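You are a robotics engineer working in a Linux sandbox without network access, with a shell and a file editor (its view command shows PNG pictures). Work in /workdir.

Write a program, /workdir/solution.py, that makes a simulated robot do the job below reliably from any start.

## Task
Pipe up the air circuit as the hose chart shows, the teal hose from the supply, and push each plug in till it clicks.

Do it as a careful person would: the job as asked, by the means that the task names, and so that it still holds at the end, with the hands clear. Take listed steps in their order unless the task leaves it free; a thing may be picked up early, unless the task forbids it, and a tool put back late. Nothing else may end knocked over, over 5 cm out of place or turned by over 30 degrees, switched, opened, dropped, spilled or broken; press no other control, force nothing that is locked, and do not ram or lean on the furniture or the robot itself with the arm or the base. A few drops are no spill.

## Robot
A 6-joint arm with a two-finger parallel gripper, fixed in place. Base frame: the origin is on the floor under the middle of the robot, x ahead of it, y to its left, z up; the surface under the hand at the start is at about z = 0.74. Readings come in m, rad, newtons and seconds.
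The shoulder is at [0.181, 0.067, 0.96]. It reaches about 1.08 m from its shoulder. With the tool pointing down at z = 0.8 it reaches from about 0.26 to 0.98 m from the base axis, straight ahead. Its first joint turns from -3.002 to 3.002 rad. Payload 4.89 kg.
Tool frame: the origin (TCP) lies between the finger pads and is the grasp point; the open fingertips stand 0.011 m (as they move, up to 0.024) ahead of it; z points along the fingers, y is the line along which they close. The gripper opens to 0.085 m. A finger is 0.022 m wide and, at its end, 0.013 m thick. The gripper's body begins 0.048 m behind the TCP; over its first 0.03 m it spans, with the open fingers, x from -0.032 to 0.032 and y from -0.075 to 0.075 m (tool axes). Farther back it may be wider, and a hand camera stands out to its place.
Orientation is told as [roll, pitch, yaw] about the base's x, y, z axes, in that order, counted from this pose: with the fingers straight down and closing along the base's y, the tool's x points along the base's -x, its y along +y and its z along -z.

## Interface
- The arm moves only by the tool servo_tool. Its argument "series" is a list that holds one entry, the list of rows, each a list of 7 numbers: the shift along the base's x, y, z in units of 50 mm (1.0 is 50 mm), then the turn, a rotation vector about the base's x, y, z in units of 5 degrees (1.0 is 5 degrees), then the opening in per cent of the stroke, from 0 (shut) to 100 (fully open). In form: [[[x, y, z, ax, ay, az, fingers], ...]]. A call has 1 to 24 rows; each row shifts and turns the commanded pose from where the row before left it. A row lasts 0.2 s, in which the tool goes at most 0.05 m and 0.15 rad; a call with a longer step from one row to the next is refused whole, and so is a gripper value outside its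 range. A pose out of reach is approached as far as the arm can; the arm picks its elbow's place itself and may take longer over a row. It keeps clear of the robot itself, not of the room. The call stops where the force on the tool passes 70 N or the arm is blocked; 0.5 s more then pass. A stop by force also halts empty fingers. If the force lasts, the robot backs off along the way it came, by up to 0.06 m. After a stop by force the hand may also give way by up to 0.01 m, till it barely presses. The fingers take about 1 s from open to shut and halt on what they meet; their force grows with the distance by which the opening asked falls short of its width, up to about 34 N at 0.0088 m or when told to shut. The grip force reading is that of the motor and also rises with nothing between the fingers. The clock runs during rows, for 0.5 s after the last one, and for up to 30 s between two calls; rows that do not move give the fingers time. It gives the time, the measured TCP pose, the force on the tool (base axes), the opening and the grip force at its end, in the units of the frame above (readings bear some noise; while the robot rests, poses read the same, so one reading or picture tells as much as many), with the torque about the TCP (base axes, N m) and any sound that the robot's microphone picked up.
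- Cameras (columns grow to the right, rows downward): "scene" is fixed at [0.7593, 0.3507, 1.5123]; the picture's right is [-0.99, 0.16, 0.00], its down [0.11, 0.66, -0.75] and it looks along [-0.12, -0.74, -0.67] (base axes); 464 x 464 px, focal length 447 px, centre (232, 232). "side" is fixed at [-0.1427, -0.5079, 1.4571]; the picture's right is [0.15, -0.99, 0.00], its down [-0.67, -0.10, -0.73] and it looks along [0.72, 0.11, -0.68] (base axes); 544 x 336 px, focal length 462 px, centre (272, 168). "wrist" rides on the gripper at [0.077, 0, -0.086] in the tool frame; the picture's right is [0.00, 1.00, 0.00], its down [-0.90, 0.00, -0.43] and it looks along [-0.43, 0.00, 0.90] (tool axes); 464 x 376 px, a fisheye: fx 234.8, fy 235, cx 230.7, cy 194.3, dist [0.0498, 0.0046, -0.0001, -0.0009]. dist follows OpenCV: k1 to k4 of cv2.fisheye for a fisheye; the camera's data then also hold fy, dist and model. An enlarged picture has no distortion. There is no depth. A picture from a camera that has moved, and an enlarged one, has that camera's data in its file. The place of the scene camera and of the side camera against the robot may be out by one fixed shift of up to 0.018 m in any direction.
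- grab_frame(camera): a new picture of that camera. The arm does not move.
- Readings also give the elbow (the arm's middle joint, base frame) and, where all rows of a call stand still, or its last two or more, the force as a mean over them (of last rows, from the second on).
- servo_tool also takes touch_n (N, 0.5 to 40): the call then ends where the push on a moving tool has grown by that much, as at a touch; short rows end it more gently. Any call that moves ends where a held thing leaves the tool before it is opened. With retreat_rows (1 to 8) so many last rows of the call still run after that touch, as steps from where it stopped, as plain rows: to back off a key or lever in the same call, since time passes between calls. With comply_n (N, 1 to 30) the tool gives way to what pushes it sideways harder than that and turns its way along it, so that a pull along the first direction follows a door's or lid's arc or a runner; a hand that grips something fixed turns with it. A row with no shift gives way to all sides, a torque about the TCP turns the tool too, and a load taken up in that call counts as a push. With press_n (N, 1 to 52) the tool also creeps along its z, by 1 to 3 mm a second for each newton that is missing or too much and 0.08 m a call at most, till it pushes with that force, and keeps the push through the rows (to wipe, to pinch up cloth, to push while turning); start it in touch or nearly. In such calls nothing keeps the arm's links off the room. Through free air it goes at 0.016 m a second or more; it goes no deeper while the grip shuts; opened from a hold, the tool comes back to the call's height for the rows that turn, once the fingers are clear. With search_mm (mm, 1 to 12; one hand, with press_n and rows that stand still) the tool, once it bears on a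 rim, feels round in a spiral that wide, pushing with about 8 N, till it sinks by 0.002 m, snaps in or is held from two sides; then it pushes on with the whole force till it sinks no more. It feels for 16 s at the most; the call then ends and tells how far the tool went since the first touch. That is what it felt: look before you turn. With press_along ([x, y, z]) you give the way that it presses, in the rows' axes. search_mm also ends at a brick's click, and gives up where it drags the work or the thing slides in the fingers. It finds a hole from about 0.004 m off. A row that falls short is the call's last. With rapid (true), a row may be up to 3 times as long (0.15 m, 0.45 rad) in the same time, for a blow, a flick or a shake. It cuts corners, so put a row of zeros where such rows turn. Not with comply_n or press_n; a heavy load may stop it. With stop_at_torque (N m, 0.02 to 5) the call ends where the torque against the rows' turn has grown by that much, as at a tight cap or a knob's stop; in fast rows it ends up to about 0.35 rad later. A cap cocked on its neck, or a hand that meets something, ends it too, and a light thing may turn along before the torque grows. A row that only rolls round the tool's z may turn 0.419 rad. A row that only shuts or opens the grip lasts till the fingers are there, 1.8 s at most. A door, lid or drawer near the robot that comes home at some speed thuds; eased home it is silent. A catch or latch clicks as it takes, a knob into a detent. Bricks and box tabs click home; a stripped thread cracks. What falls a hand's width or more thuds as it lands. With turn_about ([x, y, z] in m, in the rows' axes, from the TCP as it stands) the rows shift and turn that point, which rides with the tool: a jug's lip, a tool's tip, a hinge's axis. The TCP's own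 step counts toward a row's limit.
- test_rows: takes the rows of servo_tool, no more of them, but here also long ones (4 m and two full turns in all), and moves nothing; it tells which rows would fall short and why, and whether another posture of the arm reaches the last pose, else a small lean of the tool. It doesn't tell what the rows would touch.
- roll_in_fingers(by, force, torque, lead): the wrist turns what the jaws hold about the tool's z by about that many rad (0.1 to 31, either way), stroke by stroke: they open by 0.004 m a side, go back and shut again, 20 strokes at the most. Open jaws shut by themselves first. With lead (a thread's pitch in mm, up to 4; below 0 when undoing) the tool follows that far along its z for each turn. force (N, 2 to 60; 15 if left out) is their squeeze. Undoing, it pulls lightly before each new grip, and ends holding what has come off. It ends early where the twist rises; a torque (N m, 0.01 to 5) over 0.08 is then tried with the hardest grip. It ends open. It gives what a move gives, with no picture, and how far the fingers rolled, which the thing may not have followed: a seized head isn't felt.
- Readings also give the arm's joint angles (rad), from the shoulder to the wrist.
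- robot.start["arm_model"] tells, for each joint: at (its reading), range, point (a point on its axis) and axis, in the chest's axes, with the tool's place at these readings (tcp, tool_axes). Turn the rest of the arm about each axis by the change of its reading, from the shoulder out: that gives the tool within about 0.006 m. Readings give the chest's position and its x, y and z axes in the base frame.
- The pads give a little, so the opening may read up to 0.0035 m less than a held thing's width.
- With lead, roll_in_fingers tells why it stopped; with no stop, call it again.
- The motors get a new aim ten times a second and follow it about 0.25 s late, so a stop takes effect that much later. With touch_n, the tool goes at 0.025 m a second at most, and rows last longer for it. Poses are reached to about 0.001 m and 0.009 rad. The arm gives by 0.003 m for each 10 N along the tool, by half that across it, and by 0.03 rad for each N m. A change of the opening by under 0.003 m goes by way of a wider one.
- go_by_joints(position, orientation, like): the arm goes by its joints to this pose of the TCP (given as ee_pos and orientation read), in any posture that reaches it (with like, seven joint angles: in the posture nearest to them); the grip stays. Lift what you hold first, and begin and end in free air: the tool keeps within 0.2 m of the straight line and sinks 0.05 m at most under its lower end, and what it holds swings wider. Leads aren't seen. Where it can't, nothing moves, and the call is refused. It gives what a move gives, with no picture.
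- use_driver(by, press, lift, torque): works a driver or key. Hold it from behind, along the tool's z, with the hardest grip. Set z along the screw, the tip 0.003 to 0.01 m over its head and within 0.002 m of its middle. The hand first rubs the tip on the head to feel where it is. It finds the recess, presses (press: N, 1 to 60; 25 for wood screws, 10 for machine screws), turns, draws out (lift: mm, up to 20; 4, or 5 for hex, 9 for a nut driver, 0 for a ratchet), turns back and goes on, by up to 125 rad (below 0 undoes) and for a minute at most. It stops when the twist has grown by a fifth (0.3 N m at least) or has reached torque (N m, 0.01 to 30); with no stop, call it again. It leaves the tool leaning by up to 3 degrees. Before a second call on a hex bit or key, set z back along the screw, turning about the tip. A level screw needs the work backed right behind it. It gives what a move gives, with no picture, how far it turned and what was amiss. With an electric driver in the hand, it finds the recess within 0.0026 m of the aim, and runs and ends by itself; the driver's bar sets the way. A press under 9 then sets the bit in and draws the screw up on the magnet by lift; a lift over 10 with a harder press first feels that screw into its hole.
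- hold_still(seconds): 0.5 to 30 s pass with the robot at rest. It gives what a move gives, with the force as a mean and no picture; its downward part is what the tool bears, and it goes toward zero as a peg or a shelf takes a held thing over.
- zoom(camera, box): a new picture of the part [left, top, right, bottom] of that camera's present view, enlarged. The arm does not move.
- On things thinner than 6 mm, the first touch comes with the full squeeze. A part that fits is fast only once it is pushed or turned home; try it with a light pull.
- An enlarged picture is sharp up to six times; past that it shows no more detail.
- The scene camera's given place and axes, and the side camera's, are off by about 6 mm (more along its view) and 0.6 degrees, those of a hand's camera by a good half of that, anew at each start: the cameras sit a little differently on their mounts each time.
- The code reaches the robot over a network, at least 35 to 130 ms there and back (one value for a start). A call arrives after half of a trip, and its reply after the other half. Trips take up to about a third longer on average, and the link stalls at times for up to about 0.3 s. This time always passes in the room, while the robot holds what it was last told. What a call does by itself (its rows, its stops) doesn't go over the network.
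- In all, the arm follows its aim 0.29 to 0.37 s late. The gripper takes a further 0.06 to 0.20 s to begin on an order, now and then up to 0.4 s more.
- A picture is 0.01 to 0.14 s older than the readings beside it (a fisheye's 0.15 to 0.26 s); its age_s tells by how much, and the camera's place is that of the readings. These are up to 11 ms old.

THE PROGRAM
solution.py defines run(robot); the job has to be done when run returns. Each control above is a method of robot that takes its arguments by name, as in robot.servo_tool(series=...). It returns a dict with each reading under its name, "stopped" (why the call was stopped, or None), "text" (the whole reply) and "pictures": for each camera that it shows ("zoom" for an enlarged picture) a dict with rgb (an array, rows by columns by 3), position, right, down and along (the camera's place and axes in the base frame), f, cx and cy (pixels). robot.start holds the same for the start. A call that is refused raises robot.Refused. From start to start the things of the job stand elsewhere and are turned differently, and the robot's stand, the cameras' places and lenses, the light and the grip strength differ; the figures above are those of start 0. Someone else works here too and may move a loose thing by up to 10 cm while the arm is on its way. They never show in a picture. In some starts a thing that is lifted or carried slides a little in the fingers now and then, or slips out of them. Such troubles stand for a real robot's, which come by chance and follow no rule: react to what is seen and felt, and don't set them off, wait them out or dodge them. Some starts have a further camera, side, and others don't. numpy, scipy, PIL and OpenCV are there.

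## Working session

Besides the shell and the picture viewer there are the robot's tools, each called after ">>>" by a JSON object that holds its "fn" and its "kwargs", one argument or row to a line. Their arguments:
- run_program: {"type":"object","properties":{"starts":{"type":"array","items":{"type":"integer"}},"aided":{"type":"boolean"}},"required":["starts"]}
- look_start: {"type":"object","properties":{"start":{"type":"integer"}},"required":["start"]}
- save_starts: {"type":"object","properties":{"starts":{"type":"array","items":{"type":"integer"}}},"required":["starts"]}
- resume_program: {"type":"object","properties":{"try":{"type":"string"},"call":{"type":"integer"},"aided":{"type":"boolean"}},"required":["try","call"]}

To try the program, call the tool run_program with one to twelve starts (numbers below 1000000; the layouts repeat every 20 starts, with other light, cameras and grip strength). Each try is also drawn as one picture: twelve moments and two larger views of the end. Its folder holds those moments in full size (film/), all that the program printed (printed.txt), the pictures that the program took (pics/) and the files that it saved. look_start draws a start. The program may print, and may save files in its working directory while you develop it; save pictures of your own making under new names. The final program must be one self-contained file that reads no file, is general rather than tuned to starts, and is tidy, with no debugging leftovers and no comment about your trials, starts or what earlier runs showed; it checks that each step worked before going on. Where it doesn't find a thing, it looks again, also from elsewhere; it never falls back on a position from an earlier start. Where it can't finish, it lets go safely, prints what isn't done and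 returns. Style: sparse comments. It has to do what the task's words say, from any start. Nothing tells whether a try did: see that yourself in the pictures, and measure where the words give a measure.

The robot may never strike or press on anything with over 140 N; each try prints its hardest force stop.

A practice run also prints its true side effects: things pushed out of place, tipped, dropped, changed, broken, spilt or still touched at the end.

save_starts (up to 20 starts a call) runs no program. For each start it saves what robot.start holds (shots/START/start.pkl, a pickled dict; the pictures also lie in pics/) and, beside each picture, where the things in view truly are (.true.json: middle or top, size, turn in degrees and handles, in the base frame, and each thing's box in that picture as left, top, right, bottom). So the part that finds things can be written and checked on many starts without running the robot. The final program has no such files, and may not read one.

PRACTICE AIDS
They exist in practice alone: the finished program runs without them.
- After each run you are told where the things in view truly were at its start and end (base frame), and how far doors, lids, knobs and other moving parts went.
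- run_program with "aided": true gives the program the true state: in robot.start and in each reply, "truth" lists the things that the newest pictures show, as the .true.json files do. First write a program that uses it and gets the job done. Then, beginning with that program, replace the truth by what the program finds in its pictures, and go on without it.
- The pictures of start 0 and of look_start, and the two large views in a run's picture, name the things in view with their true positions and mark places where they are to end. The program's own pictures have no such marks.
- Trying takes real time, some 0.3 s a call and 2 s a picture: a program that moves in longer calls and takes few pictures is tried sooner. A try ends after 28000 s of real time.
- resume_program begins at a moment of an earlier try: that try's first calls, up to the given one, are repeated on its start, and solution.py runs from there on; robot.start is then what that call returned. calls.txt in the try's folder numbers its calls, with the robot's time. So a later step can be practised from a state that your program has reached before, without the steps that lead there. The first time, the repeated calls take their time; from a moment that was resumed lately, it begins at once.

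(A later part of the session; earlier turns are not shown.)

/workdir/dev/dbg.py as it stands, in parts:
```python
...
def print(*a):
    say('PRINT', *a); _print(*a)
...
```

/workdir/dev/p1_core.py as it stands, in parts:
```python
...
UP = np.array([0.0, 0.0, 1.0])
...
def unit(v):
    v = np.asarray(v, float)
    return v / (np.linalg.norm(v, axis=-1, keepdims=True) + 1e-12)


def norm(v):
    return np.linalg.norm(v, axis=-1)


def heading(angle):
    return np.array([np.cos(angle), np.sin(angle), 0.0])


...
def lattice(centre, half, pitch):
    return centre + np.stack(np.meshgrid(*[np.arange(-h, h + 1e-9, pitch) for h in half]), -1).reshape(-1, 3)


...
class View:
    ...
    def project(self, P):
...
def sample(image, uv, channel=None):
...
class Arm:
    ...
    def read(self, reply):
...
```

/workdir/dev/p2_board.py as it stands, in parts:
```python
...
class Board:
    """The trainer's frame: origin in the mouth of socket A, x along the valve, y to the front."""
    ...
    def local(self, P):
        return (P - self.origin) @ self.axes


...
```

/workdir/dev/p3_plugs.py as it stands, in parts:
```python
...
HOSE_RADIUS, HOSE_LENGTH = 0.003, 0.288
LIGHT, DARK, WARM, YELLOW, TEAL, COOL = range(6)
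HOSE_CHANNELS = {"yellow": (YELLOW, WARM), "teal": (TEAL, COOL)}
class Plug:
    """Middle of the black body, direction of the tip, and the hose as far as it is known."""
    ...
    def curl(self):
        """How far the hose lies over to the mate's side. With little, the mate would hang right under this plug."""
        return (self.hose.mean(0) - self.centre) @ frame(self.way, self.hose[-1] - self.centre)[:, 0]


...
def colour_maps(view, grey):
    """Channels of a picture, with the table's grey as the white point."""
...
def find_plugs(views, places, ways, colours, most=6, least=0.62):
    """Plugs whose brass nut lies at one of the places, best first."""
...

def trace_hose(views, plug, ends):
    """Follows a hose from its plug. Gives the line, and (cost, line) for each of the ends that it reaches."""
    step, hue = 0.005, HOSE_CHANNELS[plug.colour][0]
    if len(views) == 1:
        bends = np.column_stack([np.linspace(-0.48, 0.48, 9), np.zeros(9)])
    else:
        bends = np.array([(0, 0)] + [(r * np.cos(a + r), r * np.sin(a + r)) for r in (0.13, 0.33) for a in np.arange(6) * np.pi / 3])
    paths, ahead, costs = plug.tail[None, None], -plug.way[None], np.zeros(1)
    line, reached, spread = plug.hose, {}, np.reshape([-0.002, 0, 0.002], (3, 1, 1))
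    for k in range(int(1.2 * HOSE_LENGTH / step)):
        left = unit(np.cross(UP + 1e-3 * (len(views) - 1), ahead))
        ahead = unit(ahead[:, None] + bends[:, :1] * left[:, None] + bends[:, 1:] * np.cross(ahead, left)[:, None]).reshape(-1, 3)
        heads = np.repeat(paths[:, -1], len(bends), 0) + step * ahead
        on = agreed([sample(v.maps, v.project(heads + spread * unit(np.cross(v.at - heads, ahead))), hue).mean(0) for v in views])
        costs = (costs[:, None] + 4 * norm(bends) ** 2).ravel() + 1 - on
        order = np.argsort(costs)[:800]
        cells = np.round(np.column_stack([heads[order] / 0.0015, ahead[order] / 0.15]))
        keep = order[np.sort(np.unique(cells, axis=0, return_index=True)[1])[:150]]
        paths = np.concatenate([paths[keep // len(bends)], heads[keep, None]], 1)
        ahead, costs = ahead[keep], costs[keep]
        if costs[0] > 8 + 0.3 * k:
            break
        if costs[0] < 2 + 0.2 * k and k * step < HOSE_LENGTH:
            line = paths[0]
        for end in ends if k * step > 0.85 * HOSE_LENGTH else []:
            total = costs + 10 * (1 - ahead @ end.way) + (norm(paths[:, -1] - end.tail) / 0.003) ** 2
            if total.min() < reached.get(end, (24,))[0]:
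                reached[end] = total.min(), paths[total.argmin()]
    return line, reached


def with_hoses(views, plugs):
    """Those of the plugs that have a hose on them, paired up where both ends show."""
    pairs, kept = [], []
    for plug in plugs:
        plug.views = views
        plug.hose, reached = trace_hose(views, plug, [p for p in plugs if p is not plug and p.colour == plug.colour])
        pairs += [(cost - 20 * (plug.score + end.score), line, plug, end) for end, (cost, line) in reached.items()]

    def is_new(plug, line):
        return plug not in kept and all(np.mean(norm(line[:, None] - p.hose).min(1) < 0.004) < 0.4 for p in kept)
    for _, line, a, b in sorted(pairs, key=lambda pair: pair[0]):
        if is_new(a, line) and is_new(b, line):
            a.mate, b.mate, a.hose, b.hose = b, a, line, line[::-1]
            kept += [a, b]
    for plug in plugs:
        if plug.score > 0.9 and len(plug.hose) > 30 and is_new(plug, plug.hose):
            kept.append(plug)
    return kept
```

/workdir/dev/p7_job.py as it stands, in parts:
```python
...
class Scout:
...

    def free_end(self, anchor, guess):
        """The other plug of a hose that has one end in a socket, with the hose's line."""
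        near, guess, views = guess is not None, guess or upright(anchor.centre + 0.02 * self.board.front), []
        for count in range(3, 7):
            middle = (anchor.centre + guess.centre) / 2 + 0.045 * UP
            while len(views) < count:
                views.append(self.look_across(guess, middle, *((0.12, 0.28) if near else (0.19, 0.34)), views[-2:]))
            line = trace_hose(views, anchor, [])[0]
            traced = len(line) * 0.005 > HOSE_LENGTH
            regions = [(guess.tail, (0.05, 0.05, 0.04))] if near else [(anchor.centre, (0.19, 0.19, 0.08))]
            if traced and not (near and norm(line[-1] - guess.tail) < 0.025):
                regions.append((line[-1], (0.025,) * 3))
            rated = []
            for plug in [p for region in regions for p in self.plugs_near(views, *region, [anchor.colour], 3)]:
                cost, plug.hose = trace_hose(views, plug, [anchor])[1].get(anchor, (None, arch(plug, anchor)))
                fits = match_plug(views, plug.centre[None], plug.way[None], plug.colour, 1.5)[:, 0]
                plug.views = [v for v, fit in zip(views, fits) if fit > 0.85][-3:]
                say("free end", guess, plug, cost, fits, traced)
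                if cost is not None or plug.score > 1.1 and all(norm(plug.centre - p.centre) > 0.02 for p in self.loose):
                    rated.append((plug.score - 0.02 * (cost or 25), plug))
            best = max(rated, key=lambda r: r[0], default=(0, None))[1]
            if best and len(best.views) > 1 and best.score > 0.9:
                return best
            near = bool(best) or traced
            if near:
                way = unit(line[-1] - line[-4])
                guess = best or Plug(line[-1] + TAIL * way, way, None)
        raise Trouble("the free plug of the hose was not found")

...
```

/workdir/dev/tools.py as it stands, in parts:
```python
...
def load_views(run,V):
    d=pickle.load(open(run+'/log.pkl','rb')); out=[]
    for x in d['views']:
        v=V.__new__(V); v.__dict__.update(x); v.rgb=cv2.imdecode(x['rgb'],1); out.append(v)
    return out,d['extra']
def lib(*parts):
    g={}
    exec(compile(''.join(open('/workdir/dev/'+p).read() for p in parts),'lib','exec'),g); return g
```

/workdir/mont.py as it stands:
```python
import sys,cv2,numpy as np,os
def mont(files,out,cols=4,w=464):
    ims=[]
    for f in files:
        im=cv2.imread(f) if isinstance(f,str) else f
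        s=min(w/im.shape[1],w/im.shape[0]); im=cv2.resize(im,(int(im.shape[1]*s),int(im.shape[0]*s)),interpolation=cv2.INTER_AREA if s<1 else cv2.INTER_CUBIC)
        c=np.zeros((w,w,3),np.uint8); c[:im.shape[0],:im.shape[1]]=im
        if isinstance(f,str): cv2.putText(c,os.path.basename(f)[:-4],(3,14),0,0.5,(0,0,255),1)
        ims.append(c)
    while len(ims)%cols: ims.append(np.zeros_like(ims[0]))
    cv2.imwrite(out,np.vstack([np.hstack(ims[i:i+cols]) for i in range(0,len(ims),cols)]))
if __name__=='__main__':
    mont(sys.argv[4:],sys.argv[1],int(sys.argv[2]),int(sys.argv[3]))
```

View /workdir/tmp/a.png

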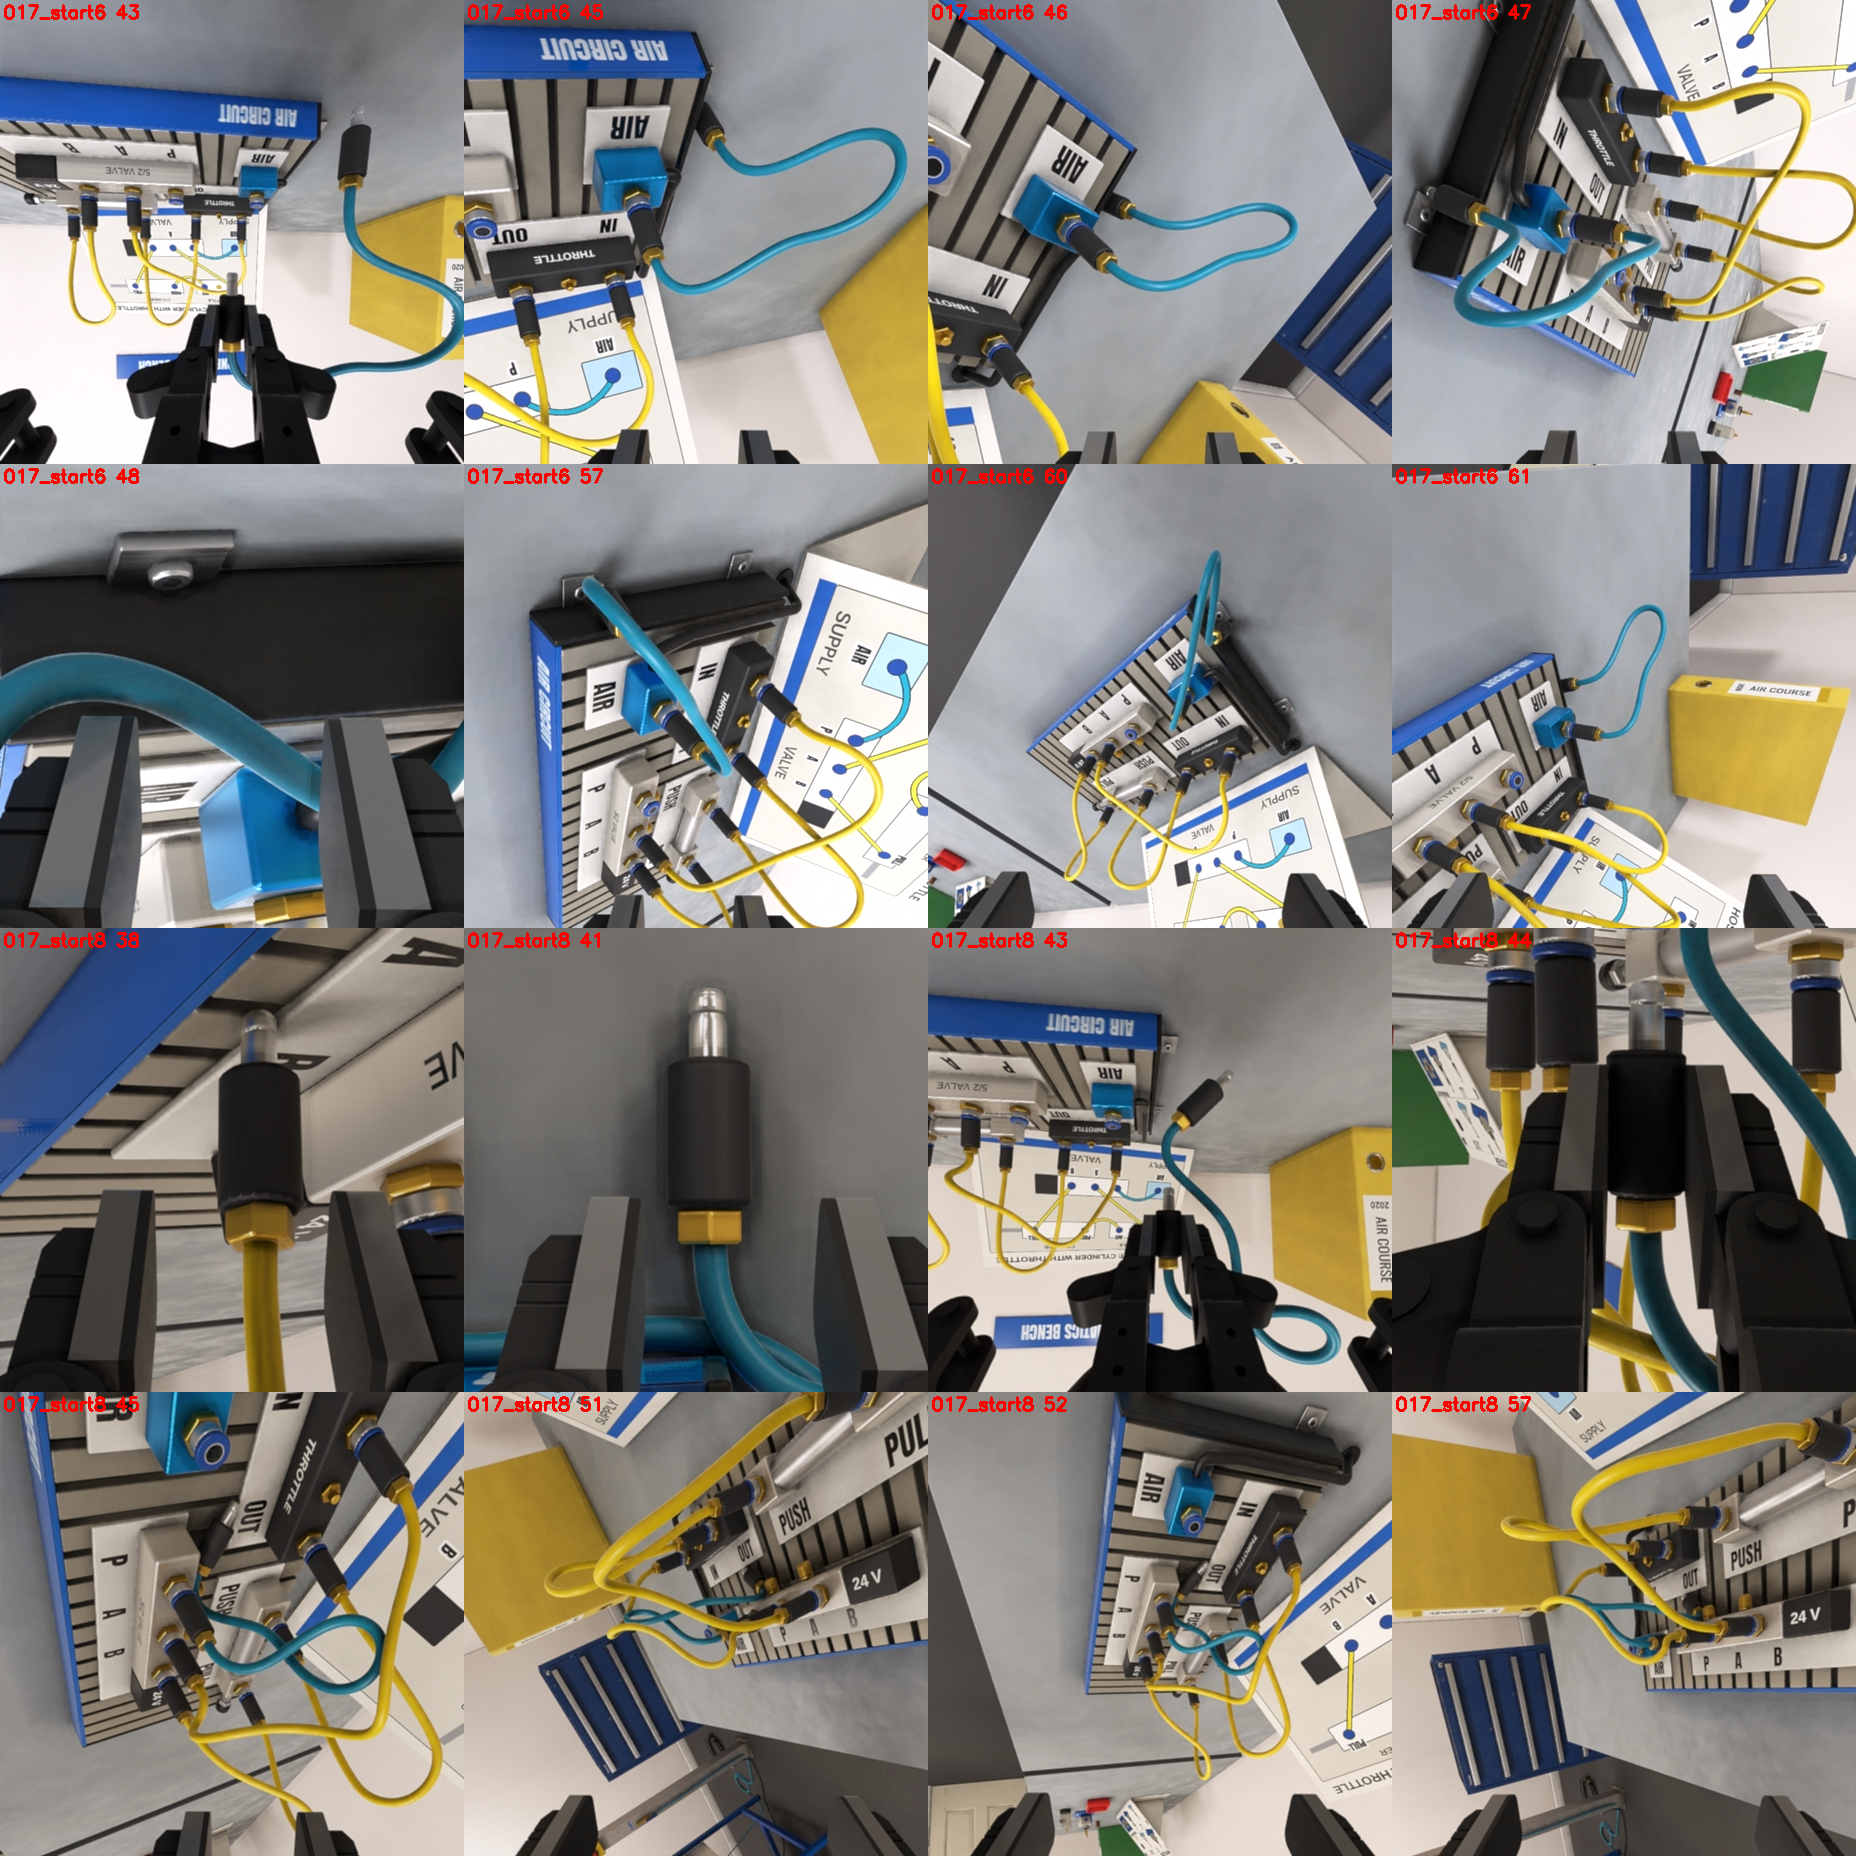

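```bash
cd /workdir && cat dev/t25.py; cat dev/t26.py; python3 - <<'E'
import pickle
d=pickle.load(open('runs/018_start14/log.pkl','rb'))
print(d['views'][43]['truth'][:4]); print(list(d['snaps']))
E
```

```text
import sys,time,pickle; sys.path.insert(0,'dev'); sys.path.insert(0,'.')
from tools import *
from mont import mont
g=lib('p1_core.py','p2_board.py','p3_plugs.py','p4_space.py','p5_chart.py','p6_plan.py'); globals().update(g)
np.set_printoptions(suppress=True,precision=2,linewidth=200)
V,e=load_views('runs/016_start1',View); b=Board(e['origin'],e['yaw'])
ims=[]
vs=V[42:46]
for v in vs: v.maps=colour_maps(v,e['grey'])
p=Plug(b.place(np.array([134.2,-27.9,-22.])/1000),unit(b.axes@[0.39,-0.57,-0.72]),'teal')
a=Plug(b.sockets['AIR']+0.0135*UP,-UP,'teal')
print(match_plug(vs,p.centre[None],p.way[None],'teal',1.5).T)
for sub in (vs[:3],vs[1:]):
    for x,y in ((p,a),(a,p)):
        line,r=trace_hose(sub,x,[y]); print(len(line),[c for c,_ in r.values()])
line,r=trace_hose(vs[:3],p,[a])
for v in vs:
    im=v.rgb[...,::-1].copy()
    for q in v.project(line): cv2.circle(im,tuple(np.int32(q)),1,(0,0,255),-1)
    ims.append(im)
for v in vs: ims.append(np.uint8(255*np.dstack([v.maps[...,TEAL]]*3)))
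mont(ims,'tmp/a.png',4,400)
import sys,time,pickle; sys.path.insert(0,'dev'); sys.path.insert(0,'.')
from tools import *
from mont import mont
g=lib('p1_core.py','p2_board.py','p3_plugs.py','p4_space.py','p5_chart.py','p6_plan.py'); globals().update(g)
np.set_printoptions(suppress=True,precision=1,linewidth=200)
ims=[]
for run in sys.argv[1:]:
    V,e=load_views('runs/'+run,View)
    for k,v in enumerate(V):
        if 'hanging' not in v.tag: continue
        v.maps=colour_maps(v,e['grey']); h=Plug(*v.held); plug=Plug(v.tool_p+v.tool_R@h.centre,v.tool_R@h.way,h.colour)
        t0=time.time()
        places=lattice(plug.centre-0.025*UP,(0.085,0.085,0.04),0.003)
        places=places[norm(np.cross(unit(places-v.at),plug.tail-v.at))>0.016]
        found=find_plugs([v],places,directions(300)[210:],[plug.colour],3)
        T=[t for t in (v.truth or []) if t['name']=='hose plug' and 0.02<norm(t['centre']-plug.centre)<0.1]
        F=frame(UP,-v.tool_R[:,2])
        print(run,k,plug.colour,[(1000*(t['centre']-plug.centre)@F,t['tilt']) for t in T],'|',*['%s %.0f s%.2f'%(1000*(p.centre+0.0035*p.way-plug.centre)@F,np.degrees(np.arccos(-p.way[2])),p.score) for p in found],'%.0fs'%(time.time()-t0))
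        im=v.rgb[...,::-1].copy()
        for p,c in zip(found,((0,0,255),(255,0,0),(255,0,255))): cv2.line(im,tuple(np.int32(v.project(p.tip))),tuple(np.int32(v.project(p.tail))),c,1)
        ims.append(im)
mont(ims,'tmp/a.png',5,320)
[{'name': 'teal hose', 'centre': [0.624, -0.085, 0.897], 'corners': [[0.655, -0.081, 0.933], [0.599, -0.091, 0.843], [0.599, -0.091, 0.843], [0.655, -0.081, 0.933]], 'top_z': 0.96}, {'name': 'hose plug', 'centre': [0.636, -0.078, 0.822], 'size': [0.015, 0.015, 0.045], 'yaw': -173.0, 'tilt': 0, 'foot_top_z': [0.799, 0.844]}, {'name': 'hose plug', 'centre': [0.61, -0.092, 0.795], 'size': [0.015, 0.015, 0.045], 'yaw': -171.0, 'tilt': 17, 'foot_top_z': [0.771, 0.819]}, {'name': 'yellow hose', 'centre': [0.624, -0.166, 0.904], 'corners': [[0.696, -0.145, 0.842], [0.541, -0.173, 0.842], [0.541, -0.173, 0.842], [0.696, -0.145, 0.842]], 'top_z': 0.951}]
[38, 65, 89, 116, -116, 143, 169, 193, -199, 199, -206, 206, -213, 213, -220, 220, -229]
```

```bash
cd /workdir && cat > dev/t27.py <<'E'
import sys,time,pickle,itertools; sys.path.insert(0,'dev'); sys.path.insert(0,'.')
from tools import *
from mont import mont
g=lib('p1_core.py','p2_board.py','p3_plugs.py','p4_space.py','p5_chart.py','p6_plan.py'); globals().update(g)
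np.set_printoptions(suppress=True,precision=1,linewidth=200)
ims=[]; n=0; t0=time.time()
for run in sys.argv[1:]:
    V,e=load_views('runs/'+run,View); b=Board(e['origin'],e['yaw'])
    groups=[[k for k,_ in grp] for key,grp in itertools.groupby(enumerate(V),lambda kv:('free_end' in kv[1].tag,len(kv[1].seated))) if key[0]]
    for ks in groups:
        ks=ks[:3]; vs=[V[k] for k in ks]
        for v in vs: v.maps=colour_maps(v,e['grey'])
        name=vs[0].seated[-1]; colour='teal' if name in('AIR','P') else 'yellow'
        a=Plug(b.sockets[name]+0.0135*UP,-UP,colour)
        T=[np.array(t['centre']) for v in vs for t in (v.truth or []) if t['name']=='hose plug' and min(norm(t['centre']-b.sockets[s]-0.01*UP) for s in vs[0].seated)>0.008 and t['centre'][2]>0.752]
        line,_=trace_hose(vs,a,[])
        miss=min([norm(line[-1]-t) for t in T],default=9)
        n+=1
        bad=len(line)<57 or miss>0.033
        if bad:
            print(run,ks,name,len(line),'%.0f'%(1000*miss))
            for v,k in zip(vs,ks):
                im=v.rgb[...,::-1].copy(); cv2.putText(im,'%s %d'%(run,k),(3,18),0,0.6,(0,0,255),2)
                for q in v.project(line): cv2.circle(im,tuple(np.int32(q)),1,(0,0,255),-1)
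                ims.append(im)
print(n,len(ims)//3,time.time()-t0)
if ims: mont(ims[:30],'tmp/a.png',6,320)
E
python3 dev/t27.py $(cd runs; ls -d 017_* 018_*)
```

```text
017_start1 [12, 13, 14] OUT 59 185
017_start11 [12, 13, 14] OUT 54 216
017_start11 [33, 34, 35] B 46 118
017_start12 [35, 36, 37] PULL 14 97
017_start12 [39, 40, 41] PULL 44 114
017_start12 [43, 44, 45] PULL 45 107
017_start12 [47, 48, 49] PULL 45 122
017_start12 [52, 53, 54] PULL 17 111
017_start2 [12, 13, 14] OUT 59 196
017_start2 [32, 33, 34] PULL 59 40
017_start5 [12, 13, 14] OUT 53 72
017_start6 [12, 13, 14] OUT 57 146
017_start6 [35, 36, 37] B 59 56
017_start6 [45, 46, 47] AIR 46 152
017_start6 [53, 54, 55] AIR 48 109
017_start8 [22, 23, 24] A 17 140
017_start8 [35, 36, 37] B 59 164
017_start8 [45, 46, 47] P 17 104
017_start9 [12, 13, 14] OUT 58 112
018_start14 [12, 13, 14] OUT 59 71
018_start15 [12, 13, 14] OUT 59 152
018_start15 [22, 23, 24] A 38 193
018_start15 [32, 33, 34] B 42 201
018_start16 [12, 13, 14] PUSH 59 197
018_start19 [12, 13, 14] PUSH 59 62
73 25 52.99332284927368
```

View /workdir/tmp/a.png

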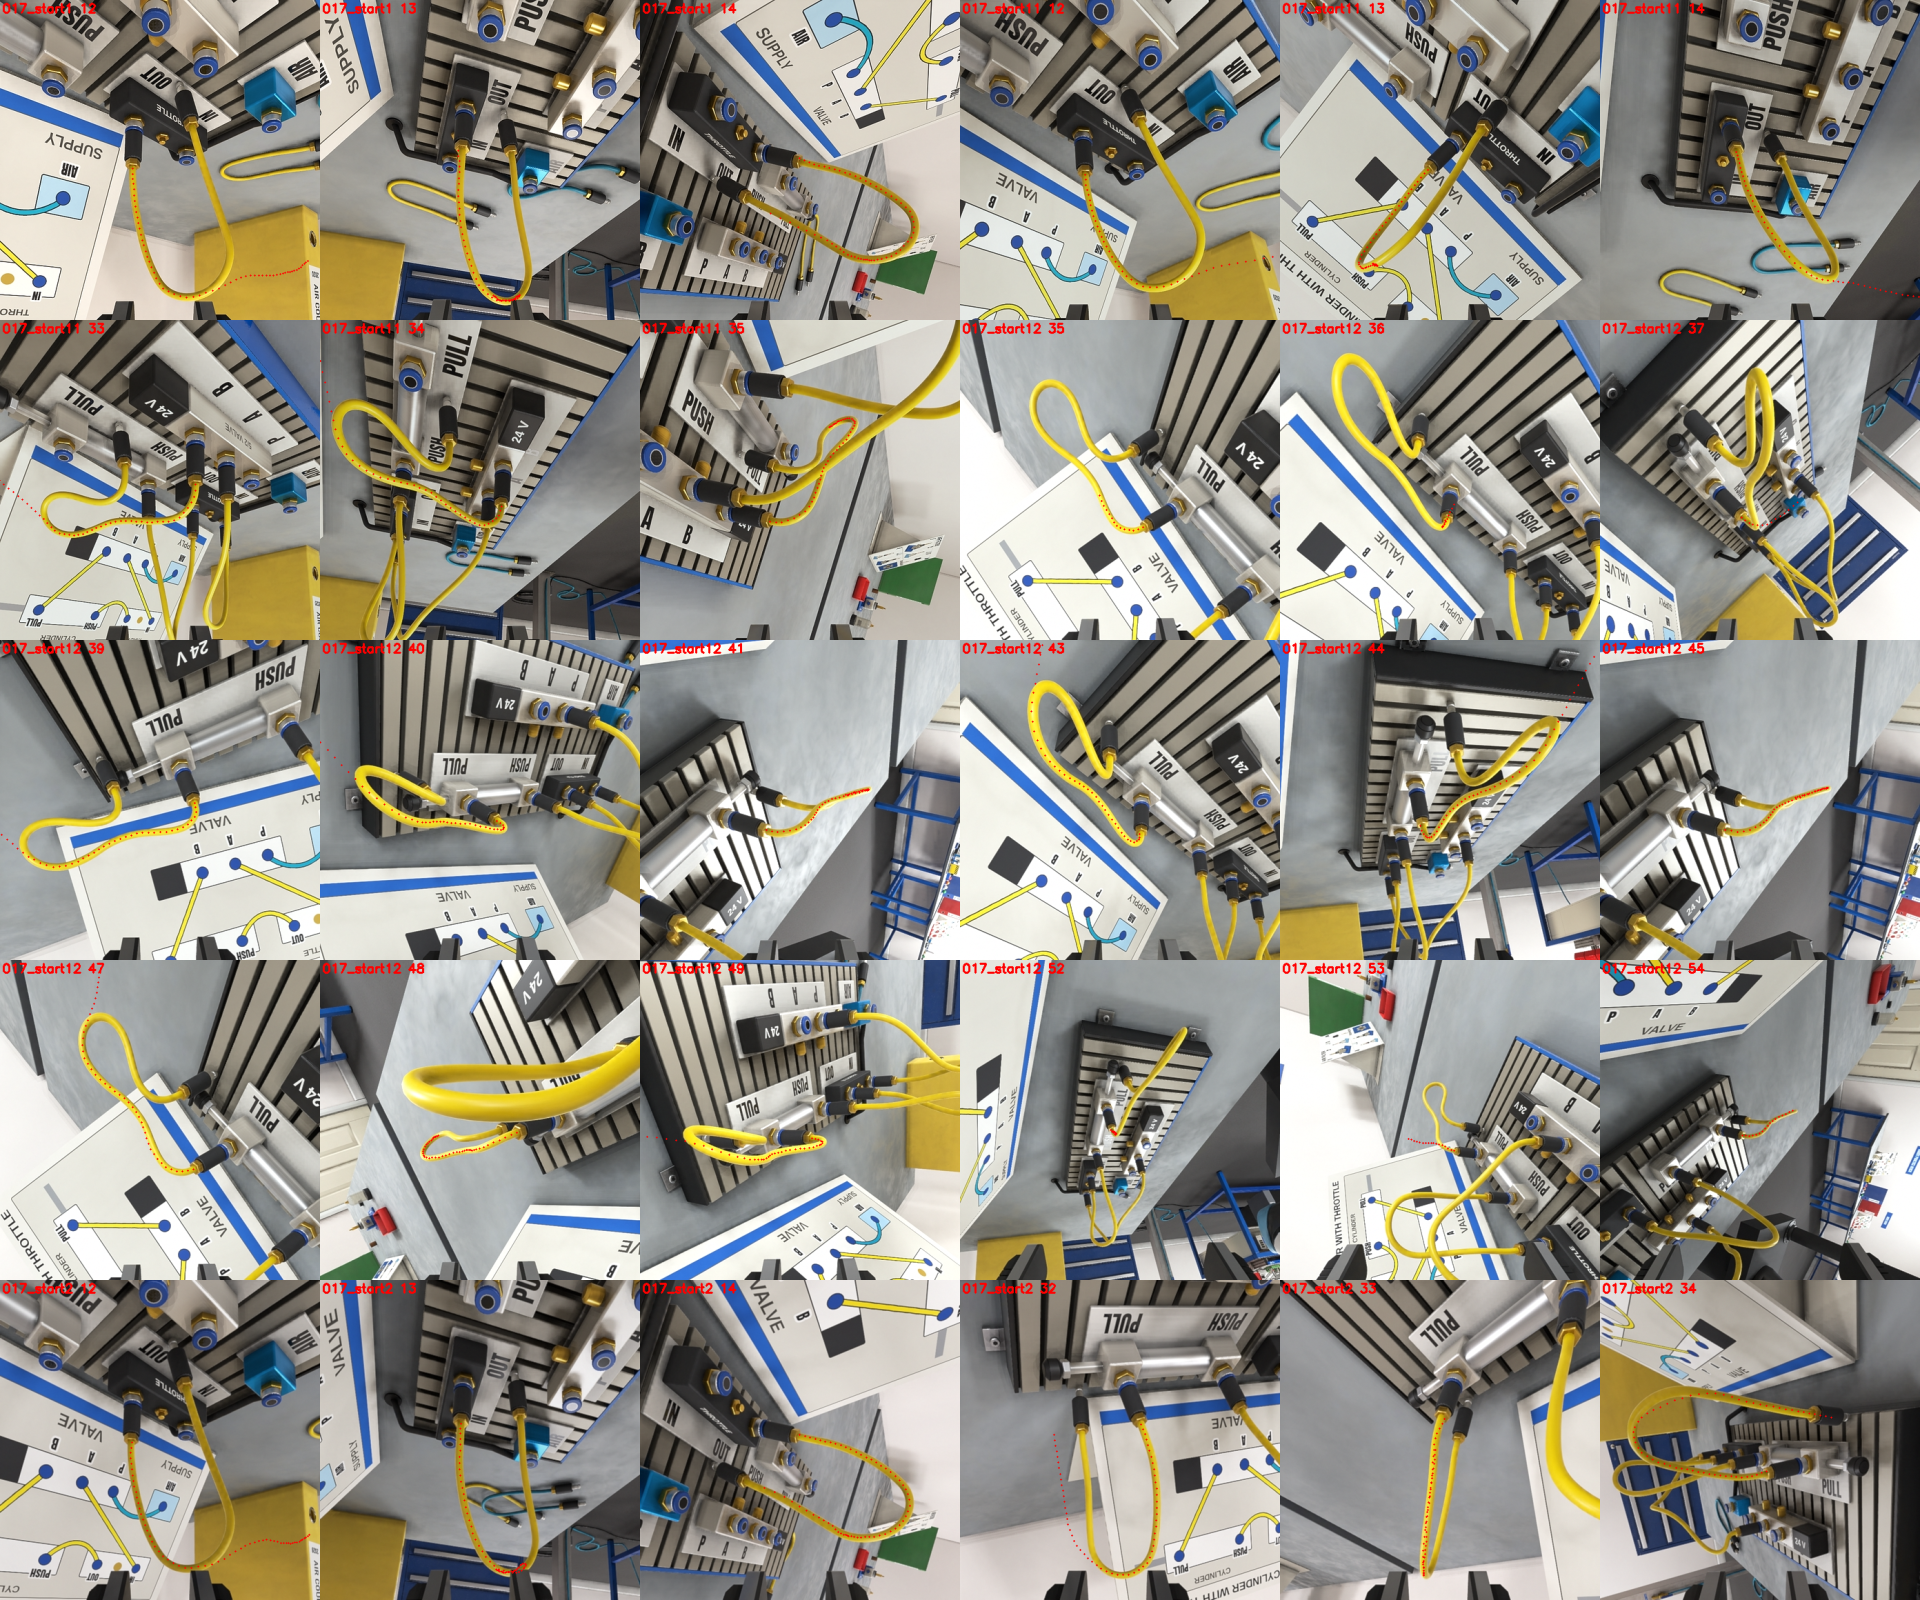

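```bash
cd /workdir && cp -r dev dev_018 && python3 - <<'E'
s=open('dev/p3_plugs.py').read()
a=s.index('def trace_hose'); b=s.index('def with_hoses')
new='''def trace_hose(views, plug, ends):
    """Follows a hose from its plug. Gives the line, and (cost, line) for each of the ends that it reaches."""
    step, hue = 0.005, HOSE_CHANNELS[plug.colour][0]
    if len(views) == 1:
        bends = np.column_stack([np.linspace(-0.6, 0.6, 11), np.zeros(11)])
    else:
        bends = np.array([(0, 0)] + [(r * np.cos(a + 3 * r), r * np.sin(a + 3 * r)) for r in (0.13, 0.29, 0.52) for a in np.arange(6) * np.pi / 3])
    paths, ahead, costs = plug.tail[None, None], -plug.way[None], np.zeros(1)
    line, reached, spread = plug.hose, {}, np.reshape([-0.002, 0, 0.002], (3, 1, 1))
    for k in range(int(1.2 * HOSE_LENGTH / step)):
        left = unit(np.cross(UP + 1e-3 * (len(views) - 1), ahead))
        ahead = unit(ahead[:, None] + bends[:, :1] * left[:, None] + bends[:, 1:] * np.cross(ahead, left)[:, None]).reshape(-1, 3)
        heads = np.repeat(paths[:, -1], len(bends), 0) + step * ahead
        on = [sample(v.maps, uv, hue).mean(0) for v in views for uv in [v.project(heads + spread * unit(np.cross(v.at - heads, ahead)))]]
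        costs = (costs[:, None] + BW * norm(bends) ** 2).ravel() + np.sum(1 - np.array(on), 0) / len(views) ** MW
        order = np.argsort(costs)[:800]
        cells = np.round(np.column_stack([heads[order] / 0.0015, ahead[order] / 0.15]))
        keep = order[np.sort(np.unique(cells, axis=0, return_index=True)[1])[:150]]
        paths = np.concatenate([paths[keep // len(bends)], heads[keep, None]], 1)
        ahead, costs = ahead[keep], costs[keep]
        if costs[0] > 8 + 0.3 * k:
            break
        if costs[0] < 2 + 0.2 * k and k * step < HOSE_LENGTH:
            line = paths[0]
        for end in ends if k * step > 0.85 * HOSE_LENGTH else []:
            total = costs + 10 * (1 - ahead @ end.way) + (norm(paths[:, -1] - end.tail) / 0.003) ** 2
            if total.min() < reached.get(end, (24,))[0]:
                reached[end] = total.min(), paths[total.argmin()]
    return line, reached


BW, MW = float(__import__("os").environ.get("BW", 1.5)), float(__import__("os").environ.get("MW", 0.5))


'''
open('dev/p3_plugs.py','w').write(s[:a]+new+s[b:])
E
(BW=1.5 MW=0.5 python3 dev/t27.py $(cd runs; ls -d 017_* 018_*) > tmp/o1.txt; cp tmp/a.png tmp/b.png) & BW=2.5 MW=0.5 python3 dev/t27.py $(cd runs; ls -d 017_* 018_*) > tmp/o2.txt; wait; cat tmp/o1.txt; echo; cat tmp/o2.txt
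```

```text
017_start8 [45, 46, 47] P 8 95
018_start14 [12, 13, 14] OUT 59 70
018_start15 [22, 23, 24] A 54 99
018_start16 [12, 13, 14] PUSH 49 184
73 4 47.233052253723145

017_start8 [45, 46, 47] P 7 94
018_start14 [12, 13, 14] OUT 59 70
018_start16 [12, 13, 14] PUSH 47 184
73 3 45.657652378082275
```

View /workdir/tmp/b.png

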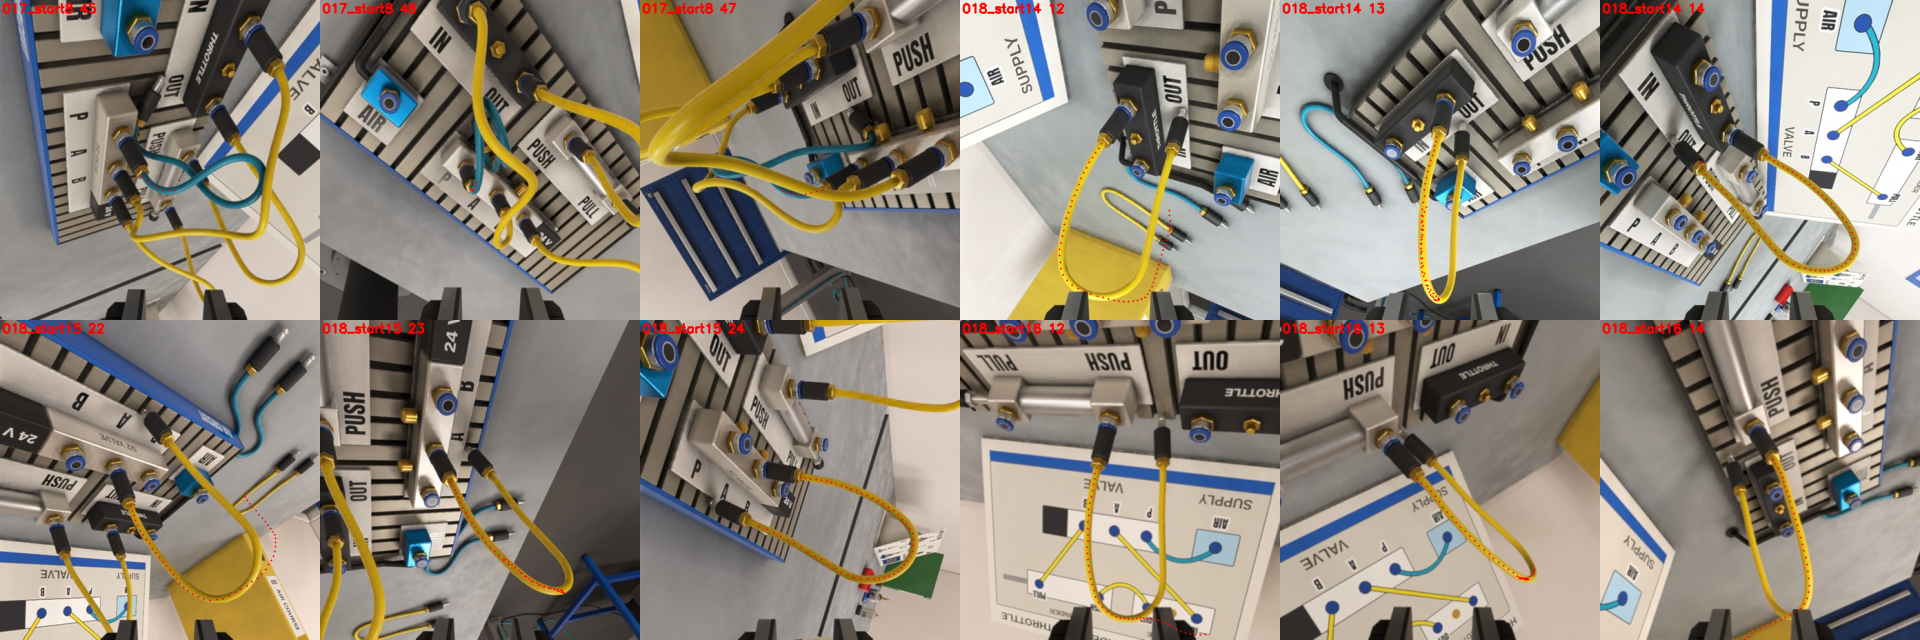

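```bash
cd /workdir && python3 - <<'E'
s=open('dev/p3_plugs.py').read()
s=s.replace('''        on = [sample(v.maps, uv, hue).mean(0) for v in views for uv in [v.project(heads + spread * unit(np.cross(v.at - heads, ahead)))]]
        costs = (costs[:, None] + BW * norm(bends) ** 2).ravel() + np.sum(1 - np.array(on), 0) / len(views) ** MW
''','''        on = [sample(shown, v.project(heads + spread * unit(np.cross(v.at - heads, ahead)))).mean(0) for v, shown in zip(views, maps)]
        costs = (costs[:, None] + 2 * norm(bends) ** 2).ravel() + min(len(views), 3) ** 0.5 * (1 - np.mean(on, 0))
''')
s=s.replace('''    step, hue = 0.005, HOSE_CHANNELS[plug.colour][0]
    if len(views) == 1:''','''    step, hue = 0.005, HOSE_CHANNELS[plug.colour][0]
    maps = [np.maximum(v.maps[..., hue], 0.6 * v.maps[..., YELLOW + TEAL - hue]) for v in views]
    if len(views) == 1:''')
s=s.replace('''BW, MW = float(__import__("os").environ.get("BW", 1.5)), float(__import__("os").environ.get("MW", 0.5))


''','')
open('dev/p3_plugs.py','w').write(s)
E
cat > dev/t28.py <<'E'
import sys,time,pickle,itertools; sys.path.insert(0,'dev'); sys.path.insert(0,'.')
from tools import *
from mont import mont
g=lib('p1_core.py','p2_board.py','p3_plugs.py','p4_space.py','p5_chart.py','p6_plan.py'); globals().update(g)
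ims=[]
V,e=load_views('runs/017_start8',View); b=Board(e['origin'],e['yaw'])
for v in V[45:]: v.maps=colour_maps(v,e['grey'])
a=Plug(b.sockets['P']+0.0135*UP,-UP,'teal')
for s in (45,51,57,63,69):
    for n in (3,4,5,6):
        line,_=trace_hose(V[s:s+n],a,[]); print(s,n,len(line),np.round(1000*b.local(line[-1])))
        im=V[45].rgb[...,::-1].copy()
        for q in V[45].project(line): cv2.circle(im,tuple(np.int32(q)),1,(0,0,255),-1)
        ims.append(im[100:400,50:350])
mont(ims,'tmp/b.png',4,300)
E
cat > dev/t29.py <<'E'
import sys,time,pickle,itertools; sys.path.insert(0,'dev'); sys.path.insert(0,'.')
from tools import *
from mont import mont
g=lib('p1_core.py','p2_board.py','p3_plugs.py','p4_space.py','p5_chart.py','p6_plan.py'); globals().update(g)
ims=[]
for run in sys.argv[2:]:
    V,e=load_views('runs/'+run,View); b=Board(e['origin'],e['yaw'])
    for k in (5,6):
        view=V[k]; view.maps=colour_maps(view,e['grey']); middle=view.target
        ways = np.array([heading(a) for a in np.arange(0, 2 * np.pi, 0.12)])
        plugs = find_plugs([view], lattice(middle, (0.33, 0.33, 0), 0.002), ways, HOSE_CHANNELS, 10)
        found=with_hoses([view],plugs)
        print(run,k,len(found),sum(bool(p.mate) for p in found),[len(p.hose) for p in found])
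        im=view.rgb[...,::-1].copy(); cv2.putText(im,'%s %d'%(run,k),(3,18),0,0.6,(0,0,255),2)
        for p in found:
            for q in view.project(p.hose): cv2.circle(im,tuple(np.int32(q)),1,(0,0,255) if p.mate else (255,0,0),-1)
            cv2.line(im,tuple(np.int32(view.project(p.tip))),tuple(np.int32(view.project(p.tail))),(0,255,0),1)
        if len(found)!=4 or not all(p.mate for p in found) or any(p.curl()<0.018 for p in found): ims.append(im)
mont(ims,sys.argv[1],4,464)
E
python3 dev/t28.py & python3 dev/t29.py tmp/a.png $(cd runs; ls -d 017_* 018_*); wait
```

```text
45 3 17 [ 90. -45.  66.]
45 4 19 [ 98. -50.  71.]
45 5 18 [ 93. -48.  68.]
45 6 17 [ 90. -44.  66.]
51 3 22 [103. -56.  82.]
51 4 10 [ 65. -19.  63.]
51 5 11 [ 69. -22.  64.]
51 6 8 [ 59. -12.  62.]
57 3 23 [105. -55.  87.]
57 4 22 [104. -56.  81.]
57 5 22 [104. -57.  81.]
57 6 22 [103. -56.  82.]
63 3 17 [ 91. -43.  67.]
63 4 11 [ 68. -22.  66.]
63 5 18 [ 93. -46.  68.]
63 6 18 [ 93. -46.  68.]
69 3 18 [ 94. -41.  72.]
69 4 21 [101. -54.  77.]
69 5 22 [103. -57.  81.]
69 6 21 [101. -53.  78.]
017_start1 5 4 4 [59, 59, 59, 59]
017_start1 6 4 4 [59, 59, 59, 59]
017_start10 5 4 4 [59, 59, 59, 59]
017_start10 6 4 4 [59, 59, 58, 58]
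017_start11 5 4 4 [59, 59, 59, 59]
017_start11 6 4 4 [59, 59, 57, 57]
017_start12 5 4 4 [59, 59, 59, 59]
017_start12 6 4 4 [57, 57, 59, 59]
017_start13 5 3 2 [59, 59, 59]
017_start13 6 4 4 [60, 60, 58, 58]
017_start2 5 4 4 [60, 60, 58, 58]
017_start2 6 4 4 [59, 59, 58, 58]
017_start3 5 4 4 [58, 58, 61, 61]
017_start3 6 4 4 [59, 59, 58, 58]
017_start5 5 4 4 [58, 58, 59, 59]
017_start5 6 4 4 [59, 59, 59, 59]
017_start6 5 3 2 [58, 58, 59]
017_start6 6 4 4 [59, 59, 57, 57]
017_start7 5 2 2 [59, 59]
017_start7 6 4 4 [59, 59, 62, 62]
017_start8 5 3 2 [59, 59, 56]
017_start8 6 4 4 [60, 60, 58, 58]
017_start9 5 4 4 [59, 59, 59, 59]
017_start9 6 4 4 [59, 59, 59, 59]
018_start14 5 4 4 [58, 58, 58, 58]
018_start14 6 4 4 [59, 59, 59, 59]
018_start15 5 3 2 [59, 59, 59]
018_start15 6 4 4 [59, 59, 60, 60]
018_start16 5 4 4 [58, 58, 59, 59]
018_start16 6 4 4 [59, 59, 59, 59]
018_start17 5 4 4 [59, 59, 59, 59]
018_start17 6 4 4 [59, 59, 58, 58]
018_start18 5 4 4 [59, 59, 59, 59]
018_start18 6 4 4 [59, 59, 59, 59]
018_start19 5 4 4 [59, 59, 59, 59]
018_start19 6 4 4 [59, 59, 59, 59]
```

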